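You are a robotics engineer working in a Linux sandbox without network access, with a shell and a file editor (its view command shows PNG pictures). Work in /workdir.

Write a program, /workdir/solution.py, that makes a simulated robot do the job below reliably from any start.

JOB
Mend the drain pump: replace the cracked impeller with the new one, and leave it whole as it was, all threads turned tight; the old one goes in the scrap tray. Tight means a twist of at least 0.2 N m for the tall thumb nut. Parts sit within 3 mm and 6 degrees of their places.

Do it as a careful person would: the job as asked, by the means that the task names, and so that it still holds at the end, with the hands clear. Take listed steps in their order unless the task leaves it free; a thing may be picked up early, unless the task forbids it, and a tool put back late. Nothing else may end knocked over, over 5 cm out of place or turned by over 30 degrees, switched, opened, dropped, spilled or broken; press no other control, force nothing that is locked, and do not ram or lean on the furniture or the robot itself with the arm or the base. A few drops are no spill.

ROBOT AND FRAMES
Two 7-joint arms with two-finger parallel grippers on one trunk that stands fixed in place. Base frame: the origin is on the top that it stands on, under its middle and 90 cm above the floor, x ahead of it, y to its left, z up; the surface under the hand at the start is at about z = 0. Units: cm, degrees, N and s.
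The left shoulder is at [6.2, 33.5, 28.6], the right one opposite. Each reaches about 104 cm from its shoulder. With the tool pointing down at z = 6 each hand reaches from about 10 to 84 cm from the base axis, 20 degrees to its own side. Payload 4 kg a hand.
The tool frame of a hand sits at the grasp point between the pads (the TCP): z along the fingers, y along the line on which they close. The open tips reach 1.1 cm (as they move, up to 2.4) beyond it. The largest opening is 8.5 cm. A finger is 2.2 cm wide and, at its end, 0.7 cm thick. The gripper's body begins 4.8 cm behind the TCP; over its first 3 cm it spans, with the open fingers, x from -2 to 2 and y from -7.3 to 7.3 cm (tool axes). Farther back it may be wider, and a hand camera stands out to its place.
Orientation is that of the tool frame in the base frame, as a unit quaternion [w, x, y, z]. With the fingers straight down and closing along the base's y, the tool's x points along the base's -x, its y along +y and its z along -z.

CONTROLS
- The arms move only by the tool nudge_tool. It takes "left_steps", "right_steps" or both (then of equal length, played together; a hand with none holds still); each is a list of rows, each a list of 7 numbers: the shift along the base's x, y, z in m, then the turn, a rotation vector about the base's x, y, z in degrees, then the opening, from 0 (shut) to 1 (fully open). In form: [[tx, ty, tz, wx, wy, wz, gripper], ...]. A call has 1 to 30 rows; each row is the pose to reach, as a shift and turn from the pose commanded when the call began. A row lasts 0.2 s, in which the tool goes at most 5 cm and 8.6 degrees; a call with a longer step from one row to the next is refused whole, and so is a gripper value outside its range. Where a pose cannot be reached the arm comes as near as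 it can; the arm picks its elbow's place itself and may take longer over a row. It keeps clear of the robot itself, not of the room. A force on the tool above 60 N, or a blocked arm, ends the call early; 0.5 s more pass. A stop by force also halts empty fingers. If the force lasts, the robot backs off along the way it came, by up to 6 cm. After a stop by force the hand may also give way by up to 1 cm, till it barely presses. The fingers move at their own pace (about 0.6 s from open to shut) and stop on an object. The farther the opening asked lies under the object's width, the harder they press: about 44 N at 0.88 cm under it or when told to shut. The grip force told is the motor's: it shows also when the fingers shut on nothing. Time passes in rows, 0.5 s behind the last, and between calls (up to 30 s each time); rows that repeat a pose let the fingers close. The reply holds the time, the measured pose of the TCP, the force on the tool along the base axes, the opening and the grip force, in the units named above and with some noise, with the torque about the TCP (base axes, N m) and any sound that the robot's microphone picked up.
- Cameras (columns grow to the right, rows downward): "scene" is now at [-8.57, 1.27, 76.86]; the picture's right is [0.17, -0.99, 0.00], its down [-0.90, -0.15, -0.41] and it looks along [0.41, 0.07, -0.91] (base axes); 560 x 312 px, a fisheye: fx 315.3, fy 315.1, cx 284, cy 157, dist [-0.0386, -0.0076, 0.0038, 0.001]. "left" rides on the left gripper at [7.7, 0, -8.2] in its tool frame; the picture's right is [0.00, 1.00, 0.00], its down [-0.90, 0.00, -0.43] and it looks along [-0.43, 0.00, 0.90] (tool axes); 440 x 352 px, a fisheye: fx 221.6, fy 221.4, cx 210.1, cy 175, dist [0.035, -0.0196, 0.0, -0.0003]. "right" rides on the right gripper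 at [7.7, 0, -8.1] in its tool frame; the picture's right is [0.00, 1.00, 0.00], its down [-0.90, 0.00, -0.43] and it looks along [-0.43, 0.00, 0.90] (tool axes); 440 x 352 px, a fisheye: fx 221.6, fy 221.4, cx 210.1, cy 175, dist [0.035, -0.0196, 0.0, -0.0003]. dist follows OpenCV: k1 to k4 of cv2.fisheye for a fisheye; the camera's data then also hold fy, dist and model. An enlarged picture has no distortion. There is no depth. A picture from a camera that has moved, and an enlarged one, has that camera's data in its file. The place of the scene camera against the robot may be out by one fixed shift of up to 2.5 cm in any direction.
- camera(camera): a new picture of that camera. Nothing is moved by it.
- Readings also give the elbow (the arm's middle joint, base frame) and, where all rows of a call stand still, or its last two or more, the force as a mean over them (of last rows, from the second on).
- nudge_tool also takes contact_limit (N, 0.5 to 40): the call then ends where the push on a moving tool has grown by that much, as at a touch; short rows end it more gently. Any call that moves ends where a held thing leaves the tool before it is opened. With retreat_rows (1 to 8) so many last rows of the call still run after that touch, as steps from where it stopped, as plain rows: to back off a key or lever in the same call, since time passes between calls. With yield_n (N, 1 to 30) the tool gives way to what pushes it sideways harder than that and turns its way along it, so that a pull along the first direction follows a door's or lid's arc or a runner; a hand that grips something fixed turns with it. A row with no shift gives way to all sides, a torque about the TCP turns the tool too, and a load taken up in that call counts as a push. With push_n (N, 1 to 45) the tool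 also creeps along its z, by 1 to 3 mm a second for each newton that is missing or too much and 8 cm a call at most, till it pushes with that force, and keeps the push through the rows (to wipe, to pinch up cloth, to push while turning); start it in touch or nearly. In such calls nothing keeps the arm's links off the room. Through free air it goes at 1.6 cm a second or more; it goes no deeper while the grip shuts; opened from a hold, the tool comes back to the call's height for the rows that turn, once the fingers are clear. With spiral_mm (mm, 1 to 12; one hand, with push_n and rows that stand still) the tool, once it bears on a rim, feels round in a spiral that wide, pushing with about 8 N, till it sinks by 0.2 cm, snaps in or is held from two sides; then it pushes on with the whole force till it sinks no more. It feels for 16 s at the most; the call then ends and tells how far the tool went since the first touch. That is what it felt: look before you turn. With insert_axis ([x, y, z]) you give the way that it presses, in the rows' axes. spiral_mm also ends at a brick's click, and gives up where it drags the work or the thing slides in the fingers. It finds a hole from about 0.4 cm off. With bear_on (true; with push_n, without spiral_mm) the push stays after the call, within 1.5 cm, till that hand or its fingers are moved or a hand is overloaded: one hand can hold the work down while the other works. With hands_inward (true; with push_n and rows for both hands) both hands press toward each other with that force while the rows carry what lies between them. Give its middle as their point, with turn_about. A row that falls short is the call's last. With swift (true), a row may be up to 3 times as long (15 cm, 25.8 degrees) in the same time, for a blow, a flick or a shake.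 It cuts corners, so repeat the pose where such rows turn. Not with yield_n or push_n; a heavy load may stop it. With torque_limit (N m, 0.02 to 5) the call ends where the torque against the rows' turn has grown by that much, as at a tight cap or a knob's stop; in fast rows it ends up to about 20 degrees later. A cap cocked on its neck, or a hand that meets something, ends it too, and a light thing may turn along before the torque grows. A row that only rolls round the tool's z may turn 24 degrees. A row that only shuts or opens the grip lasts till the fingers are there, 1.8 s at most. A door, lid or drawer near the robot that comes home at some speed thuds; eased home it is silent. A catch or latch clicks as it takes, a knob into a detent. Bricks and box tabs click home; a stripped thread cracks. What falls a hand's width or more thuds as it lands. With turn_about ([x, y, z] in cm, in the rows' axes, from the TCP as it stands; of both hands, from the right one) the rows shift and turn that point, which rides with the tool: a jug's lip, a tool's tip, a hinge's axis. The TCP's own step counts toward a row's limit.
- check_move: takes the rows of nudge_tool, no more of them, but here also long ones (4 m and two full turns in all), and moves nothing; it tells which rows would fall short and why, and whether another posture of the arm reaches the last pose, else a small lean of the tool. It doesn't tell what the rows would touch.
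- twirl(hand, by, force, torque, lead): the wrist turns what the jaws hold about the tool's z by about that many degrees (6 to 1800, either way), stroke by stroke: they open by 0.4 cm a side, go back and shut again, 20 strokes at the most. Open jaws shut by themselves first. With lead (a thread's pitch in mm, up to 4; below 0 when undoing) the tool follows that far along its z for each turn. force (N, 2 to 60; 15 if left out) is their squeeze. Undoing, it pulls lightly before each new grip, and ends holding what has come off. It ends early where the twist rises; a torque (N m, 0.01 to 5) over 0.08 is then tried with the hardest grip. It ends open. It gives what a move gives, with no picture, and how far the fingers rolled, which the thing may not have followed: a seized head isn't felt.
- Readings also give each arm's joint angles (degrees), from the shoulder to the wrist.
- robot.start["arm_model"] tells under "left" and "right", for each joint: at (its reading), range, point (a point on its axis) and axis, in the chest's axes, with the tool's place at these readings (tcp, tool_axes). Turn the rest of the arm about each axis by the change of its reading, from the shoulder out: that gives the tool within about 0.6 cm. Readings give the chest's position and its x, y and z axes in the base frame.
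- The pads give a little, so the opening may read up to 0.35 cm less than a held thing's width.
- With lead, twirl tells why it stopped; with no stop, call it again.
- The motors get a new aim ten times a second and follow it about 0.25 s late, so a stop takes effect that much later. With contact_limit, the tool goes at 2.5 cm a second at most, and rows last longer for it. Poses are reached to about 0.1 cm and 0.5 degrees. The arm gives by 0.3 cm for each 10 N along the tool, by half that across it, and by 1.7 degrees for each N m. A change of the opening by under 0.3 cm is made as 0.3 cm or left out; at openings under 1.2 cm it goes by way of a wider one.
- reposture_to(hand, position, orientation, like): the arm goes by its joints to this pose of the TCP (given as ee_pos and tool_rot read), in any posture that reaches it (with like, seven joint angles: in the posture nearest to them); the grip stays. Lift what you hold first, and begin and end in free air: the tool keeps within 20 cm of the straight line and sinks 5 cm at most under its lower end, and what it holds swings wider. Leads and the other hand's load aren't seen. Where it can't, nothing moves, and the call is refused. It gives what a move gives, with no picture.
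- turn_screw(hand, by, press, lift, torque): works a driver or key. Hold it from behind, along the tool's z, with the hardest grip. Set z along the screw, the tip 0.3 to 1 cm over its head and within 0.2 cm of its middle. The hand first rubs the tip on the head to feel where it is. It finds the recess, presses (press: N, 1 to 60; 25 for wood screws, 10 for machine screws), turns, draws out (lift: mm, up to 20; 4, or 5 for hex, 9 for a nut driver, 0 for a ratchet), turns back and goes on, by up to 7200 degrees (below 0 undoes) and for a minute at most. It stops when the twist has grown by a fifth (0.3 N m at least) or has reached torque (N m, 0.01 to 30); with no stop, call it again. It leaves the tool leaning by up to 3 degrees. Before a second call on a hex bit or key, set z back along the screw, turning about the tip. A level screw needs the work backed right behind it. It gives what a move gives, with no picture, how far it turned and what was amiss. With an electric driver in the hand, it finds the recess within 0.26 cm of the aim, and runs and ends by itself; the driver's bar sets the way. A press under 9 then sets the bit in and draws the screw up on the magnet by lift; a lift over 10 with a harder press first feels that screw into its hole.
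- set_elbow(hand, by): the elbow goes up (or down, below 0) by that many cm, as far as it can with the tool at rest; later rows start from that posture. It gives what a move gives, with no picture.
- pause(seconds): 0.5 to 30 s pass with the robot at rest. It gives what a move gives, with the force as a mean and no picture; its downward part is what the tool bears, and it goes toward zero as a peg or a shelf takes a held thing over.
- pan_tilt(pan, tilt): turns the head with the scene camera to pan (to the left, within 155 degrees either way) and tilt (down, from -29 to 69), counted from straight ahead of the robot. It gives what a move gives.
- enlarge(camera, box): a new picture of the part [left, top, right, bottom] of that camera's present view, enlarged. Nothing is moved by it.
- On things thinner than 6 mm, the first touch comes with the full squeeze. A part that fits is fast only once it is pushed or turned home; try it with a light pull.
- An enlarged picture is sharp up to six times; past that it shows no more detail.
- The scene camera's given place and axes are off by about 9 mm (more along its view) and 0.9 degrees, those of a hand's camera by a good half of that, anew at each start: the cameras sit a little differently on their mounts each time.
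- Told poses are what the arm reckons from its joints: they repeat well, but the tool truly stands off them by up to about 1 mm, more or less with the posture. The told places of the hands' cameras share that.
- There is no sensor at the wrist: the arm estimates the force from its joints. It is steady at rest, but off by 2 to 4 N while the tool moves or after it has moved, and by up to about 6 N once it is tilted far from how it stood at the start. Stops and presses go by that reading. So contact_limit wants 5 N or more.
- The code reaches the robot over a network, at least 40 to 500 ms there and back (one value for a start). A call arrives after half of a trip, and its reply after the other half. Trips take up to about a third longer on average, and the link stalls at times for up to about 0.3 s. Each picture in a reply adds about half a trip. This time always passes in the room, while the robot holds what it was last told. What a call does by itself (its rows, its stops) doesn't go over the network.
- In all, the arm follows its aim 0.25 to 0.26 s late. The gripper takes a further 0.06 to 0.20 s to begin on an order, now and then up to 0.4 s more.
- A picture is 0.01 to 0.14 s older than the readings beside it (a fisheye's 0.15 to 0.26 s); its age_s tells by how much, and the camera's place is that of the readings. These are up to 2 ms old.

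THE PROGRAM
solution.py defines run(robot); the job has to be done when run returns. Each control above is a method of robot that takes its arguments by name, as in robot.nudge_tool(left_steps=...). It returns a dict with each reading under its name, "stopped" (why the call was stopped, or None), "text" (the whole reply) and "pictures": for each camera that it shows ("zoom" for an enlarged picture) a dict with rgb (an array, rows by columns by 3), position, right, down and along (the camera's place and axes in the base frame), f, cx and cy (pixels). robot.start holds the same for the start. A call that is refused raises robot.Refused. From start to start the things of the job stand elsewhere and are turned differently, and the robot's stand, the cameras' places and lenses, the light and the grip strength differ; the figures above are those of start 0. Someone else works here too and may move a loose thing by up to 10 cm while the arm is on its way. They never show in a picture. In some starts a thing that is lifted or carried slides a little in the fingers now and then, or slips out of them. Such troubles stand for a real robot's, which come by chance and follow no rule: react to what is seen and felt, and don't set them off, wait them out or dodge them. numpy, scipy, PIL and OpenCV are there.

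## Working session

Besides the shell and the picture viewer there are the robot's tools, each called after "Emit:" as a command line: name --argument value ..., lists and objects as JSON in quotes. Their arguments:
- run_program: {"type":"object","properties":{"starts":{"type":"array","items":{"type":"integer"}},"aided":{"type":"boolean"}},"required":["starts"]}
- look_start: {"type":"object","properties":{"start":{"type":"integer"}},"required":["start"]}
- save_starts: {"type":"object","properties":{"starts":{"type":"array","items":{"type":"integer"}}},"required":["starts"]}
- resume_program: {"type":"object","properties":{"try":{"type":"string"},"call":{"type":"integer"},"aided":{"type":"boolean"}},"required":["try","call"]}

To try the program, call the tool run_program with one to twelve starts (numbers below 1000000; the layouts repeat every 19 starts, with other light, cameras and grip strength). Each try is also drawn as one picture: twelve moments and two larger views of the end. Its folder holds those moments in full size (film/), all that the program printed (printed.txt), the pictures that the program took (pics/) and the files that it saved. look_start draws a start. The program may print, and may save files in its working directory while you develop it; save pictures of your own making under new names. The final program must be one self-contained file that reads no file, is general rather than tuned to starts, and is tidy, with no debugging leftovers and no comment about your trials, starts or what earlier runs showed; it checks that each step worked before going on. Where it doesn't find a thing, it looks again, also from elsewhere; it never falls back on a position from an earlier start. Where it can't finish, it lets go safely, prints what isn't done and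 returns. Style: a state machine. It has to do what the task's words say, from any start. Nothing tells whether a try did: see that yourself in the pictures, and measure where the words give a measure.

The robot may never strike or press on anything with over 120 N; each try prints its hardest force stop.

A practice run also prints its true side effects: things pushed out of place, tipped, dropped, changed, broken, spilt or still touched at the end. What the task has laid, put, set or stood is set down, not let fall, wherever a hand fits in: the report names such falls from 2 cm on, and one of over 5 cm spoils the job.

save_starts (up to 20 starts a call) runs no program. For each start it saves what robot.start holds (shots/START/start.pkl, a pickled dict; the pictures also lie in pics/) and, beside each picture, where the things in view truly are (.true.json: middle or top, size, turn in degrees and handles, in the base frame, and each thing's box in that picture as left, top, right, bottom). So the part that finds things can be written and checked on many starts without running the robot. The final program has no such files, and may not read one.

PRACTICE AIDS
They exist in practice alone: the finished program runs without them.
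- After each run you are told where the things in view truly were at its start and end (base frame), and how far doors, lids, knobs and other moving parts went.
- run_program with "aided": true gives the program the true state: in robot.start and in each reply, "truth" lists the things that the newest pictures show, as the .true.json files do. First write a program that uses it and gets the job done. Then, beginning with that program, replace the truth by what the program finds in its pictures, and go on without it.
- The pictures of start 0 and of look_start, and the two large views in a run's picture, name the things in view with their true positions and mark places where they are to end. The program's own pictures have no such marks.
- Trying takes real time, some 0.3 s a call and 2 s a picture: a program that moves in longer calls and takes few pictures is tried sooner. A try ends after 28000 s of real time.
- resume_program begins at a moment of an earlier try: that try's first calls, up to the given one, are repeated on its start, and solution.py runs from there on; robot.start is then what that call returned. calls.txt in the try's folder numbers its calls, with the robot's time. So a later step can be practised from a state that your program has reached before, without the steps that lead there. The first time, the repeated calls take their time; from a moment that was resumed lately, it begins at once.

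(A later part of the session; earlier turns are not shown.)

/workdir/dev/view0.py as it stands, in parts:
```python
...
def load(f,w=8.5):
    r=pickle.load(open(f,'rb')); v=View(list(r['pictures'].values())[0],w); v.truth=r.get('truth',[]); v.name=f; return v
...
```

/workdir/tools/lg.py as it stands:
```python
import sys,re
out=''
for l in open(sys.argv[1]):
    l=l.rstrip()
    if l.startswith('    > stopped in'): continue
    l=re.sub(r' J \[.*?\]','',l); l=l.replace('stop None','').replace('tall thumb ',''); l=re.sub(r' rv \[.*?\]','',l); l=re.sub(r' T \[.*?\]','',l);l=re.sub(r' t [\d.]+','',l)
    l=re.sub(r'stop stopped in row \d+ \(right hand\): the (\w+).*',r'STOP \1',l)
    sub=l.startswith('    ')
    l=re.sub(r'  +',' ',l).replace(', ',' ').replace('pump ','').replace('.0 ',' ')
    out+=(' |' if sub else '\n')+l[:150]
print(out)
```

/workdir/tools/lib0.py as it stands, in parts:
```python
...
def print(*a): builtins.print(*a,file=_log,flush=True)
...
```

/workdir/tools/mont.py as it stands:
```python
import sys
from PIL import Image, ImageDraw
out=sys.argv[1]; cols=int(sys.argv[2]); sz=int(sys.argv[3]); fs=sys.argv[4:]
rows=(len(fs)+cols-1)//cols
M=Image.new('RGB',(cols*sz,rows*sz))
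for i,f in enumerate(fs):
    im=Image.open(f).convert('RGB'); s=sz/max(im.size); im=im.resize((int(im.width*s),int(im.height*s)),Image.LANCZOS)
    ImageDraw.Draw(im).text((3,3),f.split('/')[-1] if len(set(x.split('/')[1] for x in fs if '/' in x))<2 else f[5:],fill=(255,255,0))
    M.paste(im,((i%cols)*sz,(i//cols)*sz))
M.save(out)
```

View /workdir/v/m1.png

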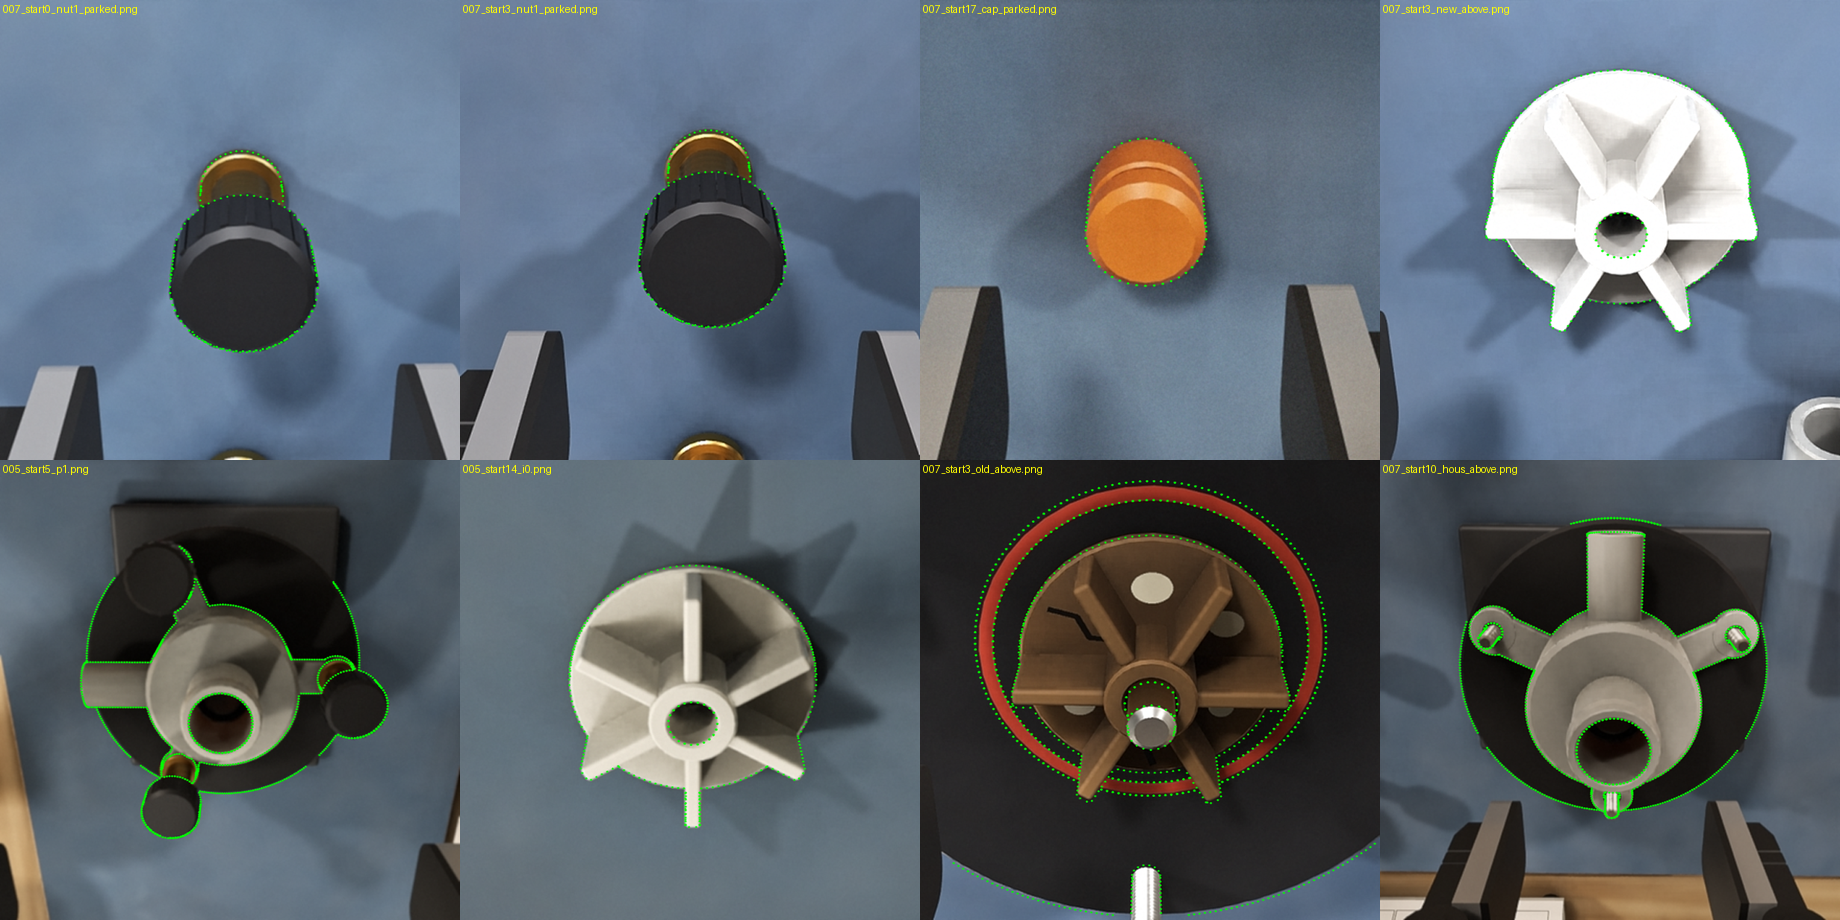

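```bash
cd /workdir; python3 tools/lg.py runs/007_start0/log.txt | tail -42 | cut -c1-230; tail -30 runs/007_start0/printed.txt | cut -c1-400; python3 tools/lg.py runs/007_start3/log.txt | tail -8 | cut -c1-230
```

```text
opened p [23.53 30.01 4.13] F [1.1 -0.6 -1.3] w 5.77 0 
old_tray | cracked impeller [23.6 30 2.2] -90 0 | scrap None -90 None | scrap tray [23.5 30 2.3] -90 0
bare0
bare1
new_above | new impeller [26.5 -20 1.8] -90 0
new p [26.42 -20.02 3.44] F [0.4 -1.4 -0.7] w 4.67 44.1 
new_grasp | new impeller [26.5 -20.1 1.8] -90 0
new_held0 | new impeller [26.6 -20.1 6.4] -90 0
new_held1 | motor [28.5 11 5.4] -90 0 | new impeller [28.6 10.9 10.5] -90 0
align [-0.1 0.1 -0. ]
new in exp 9.85 p [28.4 11.07 10.87] F [-0.7 -1.7 -2.8] w 4.67 43.9 STOP force
new_in | motor [28.5 11 5.4] -90 0 | new impeller [28.5 11 8.2] -90 0
new_on | motor [28.5 11 5.4] -90 0 | new impeller [28.5 11 8.2] -90 0
cap_parked2 | shaft cap [19.5 -13 1.7] -89 0
cap p [19.47 -13.01 3.54] F [1.1 -0.4 -1.4] w 1.59 43.4 
cap_held2 | motor [28.5 11 5.4] -90 0 | shaft cap [28.5 10.9 11.3] -89 0
align [ 0. 0.1 -0. ]
cap touch exp 11.75 p [28.46 11.06 11.85] F [0.8 -2.5 -0.3] w 1.59 43.1 STOP force | shaft cap [28.5 11 10.0] -89 0
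cap push p [28.47 11.07 11.84] F [-0.6 -3.5 2.1] w 1.59 44.1  | shaft cap [28.5 11 10.0] -89 0
cap push p [28.47 11.07 11.82] F [-1.5 -4.5 6.1] w 1.59 44  | shaft cap [28.5 11 10.0] -89 0
cap push p [28.48 11.01 11.76] F [-0.3 -6.7 9.4] w 1.59 43.7  | > heard: snap | shaft cap [28.5 11 9.9] -89 0
cap push p [28.48 11.02 11.76] F [-0.8 -7.9 13.0] w 1.59 43.7  | shaft cap [28.5 11 9.9] -89 0
cap push p [28.47 11.02 11.76] F [-1.3 -9 16.9] w 1.59 43.9  | shaft cap [28.5 11 9.9] -89 0
cap push p [28.47 11.02 11.76] F [-1.9 -10.6 21.2] w 1.59 43.5  | shaft cap [28.5 11 9.9] -88 0
cap push p [28.47 11.03 11.75] F [-2.5 -12 24.8] w 1.59 44  | shaft cap [28.5 11 9.9] -88 0
cap_on | motor [28.5 11 5.4] -90 0 | new impeller [28.5 11 8.2] -90 0 | shaft cap [28.5 11 9.9] -88 0
hous_parked2 | housing [37.1 -16 4.2] -84 0
hous_held2 | motor [28.5 11 5.4] -90 0 | housing [28.6 10.9 14.9] -84 0
align [-0.03 0.1 -0. ]
hous_held3 | housing [28.7 11.1 12.4] -83 0
hous in exp 14 p [28.61 11.15 15.95] F [-0.8 -2.8 -0.8] w 2.96 43.7 STOP force
hous_in | housing [28.7 11.1 12.4] -83 0
hous_on | motor [28.5 11 5.4] -90 0 | housing [28.6 11 12.4] -83 0
nut_parked2 | nut [36.5 -5.1 3.2] -6 0 | nut [28.5 -5 3.2] -5 0 | nut [20.5 -5 3.2] -7 0
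nut_held2 | motor [28.5 11 5.4] -90 0 | nut [36.5 -5.1 3.2] -6 0 | nut [26.1 15.9 11.9] 54 1 | nut [20.5 -5 3.2] -7 0
align [ 0.1 0. -0. ]
nut touch p [26.18 15.86 13.89] F [0.4 -0.5 -1.7] w 2.49 44.2 STOP force
nut_touch | nut [36.5 -5.1 3.2] -6 0 | nut [26.2 15.9 10.5] 53 0 | nut [20.5 -5 3.2] -7 0
in 0 p [26.22 15.81 13.76] F [0.4 -3.4 -2.5] w 2.49 43.6  | motor [28.5 11 5.4] -90 0 | nut [36.5 -5.1 3.2] -6 0 | nut [26.2 15.9 10.4] 84 0 | nut [20.5 -5 3.2] -7 0
pull 0 0.00 p [26.22 15.81 13.76] F [1.9 -3.4 -11.9] w 2.49 43.2 
in 1 p [26.2 15.92 13.75] F [1.5 -0.6 -1.6] w 2.49 43.3 STOP torque | motor [28.5 11 5.4] -90 0 | nut [36.5 -5.1 3.2] -6 0 | nut [26.2 15.9 10.4] 69 0 | nut [20.5 -5 3.2] -7 0
nut_tight | nut [36.5 -5.1 3.2] -6 0 | nut [26.2 15.9 10.4] 69 0 | nut [20.5 -5 3.2] -7 0
pull 5 0.45 p [29.16 24.81 13.08] F [-0.4 -1.7 -0.7] w 1.27 0.1 
in 6 p [29.1 24.84 12.53] F [0.6 -1.4 -1.3] w 1.27 0.1  | motor [33.4 10.9 5.4] -91 0 | nut [41.6 -4.7 3.2] -10 0 | nut [33.4 -4.8 3.2] -7 0 | nut [25.4 -4.9 3.2] -17 0
pull 6 0.41 p [29.11 24.83 12.94] F [-0.1 0.7 -2.5] w 1.27 0 
in 7 p [29.06 24.82 12.44] F [-0.9 -1.4 0.3] w 1.27 0.1  | motor [33.4 10.9 5.4] -91 0 | nut [41.6 -4.7 3.2] -10 0 | nut [33.4 -4.8 3.2] -7 0 | nut [25.4 -4.9 3.2] -17 0
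pull 7 0.39 p [29.17 24.81 12.83] F [-1.3 -0.1 -1.6] w 1.27 0 
in 8 p [29.07 24.82 12.42] F [-0.8 -0.3 -0.3] w 1.27 0.1  | motor [33.4 10.9 5.4] -91 0 | nut [41.6 -4.7 3.2] -10 0 | nut [33.4 -4.8 3.2] -7 0 | nut [25.4 -4.9 3.2] -17 0
pull 8 0.38 p [29.09 24.83 12.8] F [-0.9 -0.1 -1.3] w 1.27 0 
nut_tight | nut [41.6 -4.7 3.2] -10 0 | nut [33.4 -4.8 3.2] -7 0 | nut [25.4 -4.9 3.2] -17 0
```

```bash
cd /workdir; grep -E "^(in |pull|nut touch|hous in|new in)" runs/007_start17/log.txt | tail -22 | cut -c1-250; grep -E "^in " runs/007_start10/log.txt | cut -c1-250; grep -E "pull [56]" runs/007_start0/log.txt | cut -c1-250; python3 tools/lg.py runs/007_start0/log.txt | grep -E "hous_|housing" | cut -c1-200; python3 tools/lg.py runs/007_start10/log.txt | grep -E "cap" | cut -c1-200; cat runs/007_start0/calls.txt | tail -8 | cut -c1-200
```

```text
pull 5 0.00 t 74.6 p [32.4, 11.45, 13.94] rv [ 0.    -0.12  59.078] F [0.0, -0.6, -5.4] T [-0.02, 0.2, -0.08] w 2.47 47.8 J [24.9, 59.4, -73.5, 84.7, 57.5, 78.7, 137.3] stop None
pull 6 0.31 t 87.8 p [32.42, 11.41, 14.27] rv [ 0.12   0.    58.921] F [-0.3, -0.9, 1.5] T [0.13, 0.03, -0.03] w 2.45 47.4 J [24.0, 62.2, -78.4, 84.5, 60.9, 82.3, 135.2] stop None
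pull 5 0.00 t 176.6 p [24.73, 16.38, 13.83] rv [ 0.12   0.    59.333] F [-5.2, 1.6, -2.7] T [-0.08, -0.24, 0.01] w 2.47 48.5 J [36.0, 59.8, -72.4, 82.2, 57.1, 78.9, 129.2] stop None
pull 6 0.23 t 190.0 p [24.78, 16.41, 14.21] rv [-0.12  -0.239 58.665] F [-1.8, 0.0, 0.6] T [0.09, 0.01, -0.19] w 2.45 47.3 J [36.1, 59.7, -72.9, 81.9, 57.4, 79.7, 128.4] stop None
pull 5 0.00 t 273.7 p [24.63, 6.59, 13.91] rv [ 0.24  -0.24  58.921] F [-0.4, 1.2, -4.4] T [-0.11, -0.01, -0.08] w 2.47 48.4 J [22.1, 58.8, -82.6, 101.4, 60.4, 77.7, 120.7] stop None
pull 6 0.19 t 286.6 p [24.57, 6.59, 14.19] rv [ 0.479 -0.12  58.921] F [0.2, -0.2, -0.1] T [0.01, 0.07, -0.12] w 2.45 47.1 J [22.3, 55.4, -79.0, 101.3, 57.1, 74.3, 123.3] stop None
new in exp 9.85 t 397.6 p [27.25, 11.54, 9.43] rv [0.115 0.115 0.   ] F [-1.5, -0.1, 1.0] T [-0.13, 0.03, 0.27] w 4.8 49.2 J [27.1, 66.9, -79.3, 92.4, 66.8, 79.1, 64.9] stop stopped in row 17 (right hand): the force on the tool changed by as much as 
in 0 t 498.9 p [29.87, 21.41, 13.8] rv [-0.127 -0.127 90.081] F [2.4, -0.6, 4.3] T [-0.21, 0.18, -0.03] w 2.45 48.1 J [93.6, 58.9, 65.2, 68.5, -51.8, 81.6, -124.8] stop None
in 1 t 513.8 p [29.88, 21.47, 13.57] rv [ 0.255 -0.127 90.324] F [3.7, 0.1, -0.7] T [-0.03, 0.13, 0.08] w 2.41 47.0 J [95.4, 62.8, 73.7, 68.8, -59.0, 86.0, -121.3] stop None
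in 2 t 532.5 p [29.87, 21.44, 13.46] rv [-0.127  0.127 90.081] F [2.0, -0.5, 0.8] T [0.05, -0.02, -0.09] w 2.41 47.9 J [93.4, 59.2, 65.0, 68.5, -51.8, 81.5, -124.9] stop None
in 3 t 548.1 p [29.9, 21.43, 13.49] rv [ 0.127 -0.255 90.162] F [1.8, -0.1, 1.2] T [-0.12, 0.13, 0.05] w 2.41 48.2 J [95.5, 62.8, 73.5, 69.1, -58.9, 85.7, -121.5] stop None
in 4 t 562.8 p [29.86, 21.5, 13.28] rv [-0.127 -0.254 89.838] F [5.0, -1.7, -0.8] T [0.0, 0.33, 0.08] w 2.45 47.7 J [93.8, 59.3, 65.2, 69.0, -52.1, 80.9, -124.9] stop None
in 5 t 577.1 p [29.75, 21.53, 13.23] rv [-0.    -0.127 90.162] F [-1.2, -0.9, 0.7] T [-0.12, 0.07, -0.09] w 2.45 47.7 J [92.2, 57.2, 59.7, 68.9, -47.7, 78.4, -126.8] stop None
in 6 t 589.0 p [29.79, 21.49, 13.14] rv [   0.153    0.153 -146.03 ] F [2.0, 0.0, 1.4] T [0.01, 0.28, -0.37] w 2.41 48.1 J [73.6, 47.3, 15.0, 68.2, -12.0, 65.8, -24.4] stop stopped in row 11 (right hand): the torque grew by the amount asked; the comm
pull 5 0.00 t 74.7 p [33.9, 11.06, 13.91] rv [ 0.12   0.    59.078] F [0.9, 0.3, -6.3] T [-0.01, 0.04, 0.1] w 2.49 43.9 J [23.3, 60.9, -75.3, 83.7, 59.0, 80.2, 138.7] stop None
pull 6 0.33 t 87.9 p [33.91, 11.02, 14.26] rv [ 0.24   0.12  58.822] F [1.5, -1.3, -2.0] T [0.18, 0.27, 0.03] w 2.49 44.1 J [22.6, 63.7, -80.2, 83.4, 62.4, 84.0, 136.6] stop None
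pull 5 0.00 t 178.2 p [26.18, 15.89, 13.84] rv [ 0.36  -0.24  58.978] F [0.4, 1.5, -7.1] T [0.15, 0.22, 0.11] w 2.49 43.6 J [35.7, 55.9, -65.7, 82.5, 51.7, 74.3, 133.7] stop None
pull 6 0.33 t 191.8 p [26.21, 15.89, 14.23] rv [-0.12  -0.24  58.978] F [-0.8, -1.4, -1.1] T [0.11, -0.27, -0.06] w 2.49 44.0 J [35.5, 56.9, -67.8, 81.8, 53.1, 76.5, 132.9] stop None
pull 5 0.00 t 275.3 p [26.26, 6.18, 13.94] rv [ 0.    -0.12  59.333] F [1.2, 2.6, -6.3] T [0.28, -0.11, 0.06] w 2.49 43.7 J [20.8, 55.8, -78.4, 100.5, 57.3, 74.4, 126.2] stop None
pull 6 0.32 t 288.7 p [26.22, 6.14, 14.25] rv [-0.12   0.24  58.921] F [0.6, -0.8, -1.9] T [0.07, 0.28, 0.0] w 2.49 43.9 J [20.9, 55.8, -78.8, 100.0, 56.9, 75.3, 126.0] stop None
hous_above
housing p [28.5 11.03 13.99] F [0.1 -0.9 0.2] w 2.99 43.9 
hous_grasp | housing [28.6 11 10.4] -90 0
hous_held0 | motor [28.5 11 5.4] -90 0 | housing [28.6 11 17.5] -90 0 | shaft cap [28.5 11 9.9] -90 0
hous_held1 | housing [37 -16 6.4] -84 1
hous_parked | housing [37.1 -16.1 4.2] -84 0
hous_parked2 | housing [37.1 -16 4.2] -84 0
hous_held2 | motor [28.5 11 5.4] -90 0 | housing [28.6 10.9 14.9] -84 0
hous_held3 | housing [28.7 11.1 12.4] -83 0
hous_in | housing [28.7 11.1 12.4] -83 0
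hous_on | motor [28.5 11 5.4] -90 0 | housing [28.6 11 12.4] -83 0
cap_above0
cap_above1
cap p [32.19 16.47 11.75] F [0.9 1.4 0.7] w 1.6 47.6 
cap_grasp | shaft cap [32.1 16.4 9.9] -91 0
cap pull p [32.19 16.47 11.75] F [1.6 3 -6.8] w 1.6 47.8  | motor [32.1 16.4 5.4] -90 0 | shaft cap [32.1 16.4 9.9] -91 0 | cracked impeller [32.1 16.4 8.2] -90 0
cap pull p [32.14 16.5 12.35] F [1.3 0.5 0.7] w 1.6 47.9  | > heard: pop | motor [32.1 16.4 5.4] -90 0 | shaft cap [32.1 16.5 10.5] -91 0 | cracked impeller [32.1 16.4 8.2] -90 0
cap pull p [32.14 16.5 12.65] F [1.7 0.6 -0.7] w 1.6 47.6  | motor [32.1 16.4 5.4] -90 0 | shaft cap [32.1 16.5 10.8] -91 0 | cracked impeller [32.1 16.4 8.2] -90 0
cap pull p [32.14 16.49 12.94] F [2 0.3 0.0] w 1.6 47.8  | motor [32.1 16.4 5.4] -90 0 | shaft cap [32.1 16.5 11.1] -91 0 | cracked impeller [32.1 16.4 8.2] -90 0
cap pull p [32.15 16.52 13.23] F [1.3 -0.3 -0.7] w 1.6 47.4  | motor [32.1 16.4 5.4] -90 0 | shaft cap [32.1 16.5 11.4] -91 0 | cracked impeller [32.1 16.4 8.2] -90 0
cap pull p [32.14 16.48 13.52] F [1.7 -0.4 -1.2] w 1.6 47.8  | motor [32.1 16.4 5.4] -90 0 | shaft cap [32.1 16.5 11.7] -91 0 | cracked impeller [32.1 16.4 8.2] -90 0
cap_held0 | motor [32.1 16.4 5.4] -90 0 | shaft cap [32.1 16.5 16.1] -91 0 | cracked impeller [32.1 16.4 8.2] -90 0
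cap_held1 | shaft cap [23 -7.6 8.7] -112 1
cap_parked | shaft cap [23 -6.8 1.7] -118 0
cap_parked2 | shaft cap [23 -6.8 1.7] -118 0
cap p [22.97 -6.78 3.54] F [1.9 0.4 1.0] w 1.56 48.2  | > stops so far: 1 the hardest at 60 N
cap_held2 | motor [32.1 16.4 5.4] -90 0 | shaft cap [32.2 16.5 11.3] -117 0
cap touch exp 11.75 p [32.14 16.5 11.83] F [1.3 1.3 2.8] w 1.56 48.2 STOP force | > stops so far: 1 the hardest at 60 N | shaft cap [32.1 16.5 10.0] -117 0
cap push p [32.15 16.51 11.82] F [1 0.7 5.4] w 1.56 48.2  | > stops so far: 1 the hardest at 60 N | shaft cap [32.1 16.5 10.0] -117 0
cap push p [32.15 16.52 11.8] F [0.6 -0.4 8.6] w 1.56 47  | > stops so far: 1 the hardest at 60 N | shaft cap [32.1 16.5 10.0] -117 0
cap push p [32.13 16.47 11.7] F [-0.6 -1.9 10.3] w 1.56 47.3  | > heard: snap | > stops so far: 1 the hardest at 60 N | shaft cap [32.1 16.4 9.9] -117 0
cap push p [32.12 16.47 11.7] F [-1.3 -3.8 14.0] w 1.56 48  | > stops so far: 1 the hardest at 60 N | shaft cap [32.1 16.4 9.9] -116 0
cap push p [32.12 16.47 11.69] F [-2.9 -5.2 17.8] w 1.56 48  | > stops so far: 1 the hardest at 60 N | shaft cap [32.1 16.4 9.9] -115 0
cap push p [32.13 16.48 11.69] F [-3.3 -6.1 20.7] w 1.56 47.7  | > stops so far: 1 the hardest at 60 N | shaft cap [32.1 16.4 9.9] -114 0
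cap push p [32.14 16.48 11.68] F [-2.8 -7.6 24.1] w 1.56 47.4  | > stops so far: 1 the hardest at 60 N | shaft cap [32.1 16.5 9.9] -113 0
cap_on | motor [32.1 16.5 5.4] -90 0 | new impeller [32.2 16.5 8.2] -90 0 | shaft cap [32.1 16.5 9.9] -113 0
265 463.4 s nudge_tool
266 463.4 s enlarge
267 464.3 s nudge_tool
268 469.7 s nudge_tool
269 470.8 s nudge_tool
270 476.7 s nudge_tool
271 478.3 s nudge_tool
272 478.4 s enlarge
```

```bash
cd /workdir; python3 - <<'EOF'
import pickle,numpy as np
for s in range(19):
    r=pickle.load(open(f'shots/{s}/start.pkl','rb'))
    p=r['pictures']['right']
    if s==0: print([k for k in r],[k for k in p], p['position'],p['right'],p['down'],p['along'], r['arm_model']['right'].keys() if hasattr(r['arm_model']['right'],'keys') else r['arm_model']['right'])
    print(s,r['chest position'],r['left_ee_pos'],r['right_ee_pos'],r['right_tool_rot'],r['right_joint angles'][-1],r['left_joint angles'][-1],p['rgb'].shape,round(p['f']))
r=pickle.load(open('runs/007_start0/bare0.pkl','rb')); print(r.keys(), {k:v for k,v in r['pictures']['zoom'].items() if k!='rgb'})
r=pickle.load(open('runs/007_start0/wide1.pkl','rb')); print(r.keys(), {k:v for k,v in r['pictures']['right'].items() if k!='rgb'})
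EOF
```

```text
['stopped', 'text', 'clock', 'left_ee_pos', 'left_tool_rot', 'left_wrist_force', 'left_ft_torque', 'left_gripper_width', 'left_finger_force', 'left_joint angles', 'left_elbow', 'right_ee_pos', 'right_tool_rot', 'right_wrist_force', 'right_ft_torque', 'right_gripper_width', 'right_finger_force', 'right_joint angles', 'right_elbow', 'chest position', 'chest axes', 'head pan, tilt', 'pictures', 'arm_model'] ['position', 'right', 'down', 'along', 'f', 'cx', 'cy', 'fy', 'dist', 'model', 'age_s', 'rgb'] [29.6   3.99 39.21] [-2.0e-04  1.0e+00  1.3e-03] [ 9.024e-01 -3.000e-04  4.310e-01] [ 0.431   0.0012 -0.9024] dict_keys(['at', 'range', 'point', 'axis', 'slides', 'tcp', 'tool_axes'])
0 [-0.0, -0.0, 28.56] [43.75, 44.91, 27.36] [37.38, 4.02, 31.08] [0.0, 0.0, 1.0, 0.0] 131.0 -147.9 (352, 440, 3) 222
1 [0.01, -0.0, 28.6] [46.22, 59.41, 29.1] [37.62, 0.64, 34.19] [0.0, 0.0, 1.0, 0.0] 133.5 -133.7 (352, 440, 3) 222
2 [0.01, -0.0, 28.58] [45.37, 60.2, 28.42] [37.59, -1.88, 33.32] [0.0, 0.0, 1.0, 0.0] 135.5 -137.3 (352, 440, 3) 222
3 [-0.0, -0.0, 28.57] [45.94, 44.18, 33.64] [37.58, -3.17, 35.22] [-0.001, 0.0, 1.0, 0.001] 136.9 -146.5 (352, 440, 3) 222
4 [0.01, -0.0, 28.57] [41.89, 46.66, 37.02] [37.5, 2.11, 33.89] [-0.001, 0.0, 1.0, 0.0] 132.5 -145.1 (352, 440, 3) 222
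5 [0.01, 0.01, 28.58] [40.1, 36.69, 32.63] [37.62, 1.04, 28.12] [0.0, 0.001, 1.0, 0.0] 132.9 147.4 (352, 440, 3) 222
6 [0.01, 0.01, 28.57] [34.86, 47.4, 37.02] [37.59, -1.43, 30.51] [0.0, 0.002, 1.0, 0.0] 133.1 -152.9 (352, 440, 3) 222
7 [-0.02, 0.01, 28.56] [41.83, 41.99, 27.55] [37.58, -1.02, 28.49] [0.0, 0.001, 1.0, 0.001] 134.9 -149.9 (352, 440, 3) 222
8 [-0.01, -0.02, 28.56] [41.16, 51.96, 32.23] [37.44, 4.02, 31.52] [0.001, 0.001, 1.0, 0.001] 130.9 -143.7 (352, 440, 3) 222
9 [-0.01, 0.0, 28.59] [45.83, 45.39, 32.57] [37.55, 2.77, 33.32] [0.0, 0.001, 1.0, 0.0] 132.0 -147.5 (352, 440, 3) 222
10 [-0.0, 0.0, 28.58] [40.6, 47.79, 28.64] [37.65, 0.8, 30.66] [0.0, 0.001, 1.0, 0.0] 133.2 -148.3 (352, 440, 3) 222
11 [-0.01, -0.01, 28.58] [45.04, 43.61, 33.42] [37.6, 1.1, 36.46] [0.0, 0.0, 1.0, 0.0] 133.9 -149.7 (352, 440, 3) 222
12 [-0.0, 0.01, 28.56] [41.4, 35.2, 33.85] [37.62, 2.68, 27.4] [0.001, 0.001, 1.0, 0.001] 131.6 146.9 (352, 440, 3) 222
13 [0.0, 0.01, 28.61] [44.71, 55.15, 29.81] [37.57, 3.01, 36.76] [0.0, 0.002, 1.0, 0.001] 131.0 -138.5 (352, 440, 3) 222
14 [-0.01, -0.0, 28.59] [45.96, 59.01, 29.7] [37.31, 4.77, 35.32] [0.0, 0.0, 1.0, 0.0] 130.0 -134.4 (352, 440, 3) 222
15 [0.01, -0.01, 28.59] [37.57, 47.05, 35.58] [37.6, -0.68, 30.83] [0.0, 0.001, 1.0, 0.001] 134.1 -154.2 (352, 440, 3) 222
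16 [-0.02, 0.01, 28.57] [43.52, 45.02, 37.25] [37.59, -1.98, 32.14] [0.001, 0.0, 1.0, 0.0] 134.4 -157.0 (352, 440, 3) 222
17 [0.0, 0.0, 28.58] [44.99, 43.66, 35.65] [37.13, 5.79, 29.4] [0.0, 0.0, 1.0, 0.0] 129.3 -149.8 (352, 440, 3) 222
18 [0.01, -0.01, 28.57] [40.65, 47.72, 30.59] [37.58, 0.71, 34.29] [0.0, 0.0, 1.0, 0.0] 134.8 -144.1 (352, 440, 3) 222
dict_keys(['stopped', 'text', '2.34 times; it has an f, cx and cy of its own', 'truth', 'pictures']) {'position': array([20.68, 10.93, 23.12]), 'right': array([-0.0038,  1.    , -0.0017]), 'down': array([0.9017, 0.0042, 0.4323]), 'along': array([ 4.323e-01,  1.000e-04, -9.017e-01]), 'f': 517.5, 'cx': 217.3, 'cy': 202.8, 'age_s': 0.187}
dict_keys(['stopped', 'text', 'taken', 'truth', 'pictures']) {'position': array([ 29.12, -16.01,  30.11]), 'right': array([0.0021, 1.    , 0.0042]), 'down': array([ 0.8995, -0.0037,  0.4368]), 'along': array([ 0.4368,  0.0029, -0.8995]), 'f': 221.6, 'cx': 210.1, 'cy': 175.0, 'fy': 221.4, 'dist': array([ 0.035 , -0.0196,  0.    , -0.0003]), 'model': 'fisheye', 'age_s': 0.176}
```

```bash
cd /workdir; ls runs/007_start0/film; python3 tools/mont.py v/m1.png 2 800 runs/007_start0/film/$(ls runs/007_start0/film | sed -n 3p) runs/007_start0/film/$(ls runs/007_start0/film | sed -n 10p)
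```

```text
00_0s.png
01_28s.png
02_51s.png
03_68s.png
04_92s.png
05_118s.png
06_160s.png
07_205s.png
08_269s.png
09_322s.png
10_398s.png
11_478s.png
```

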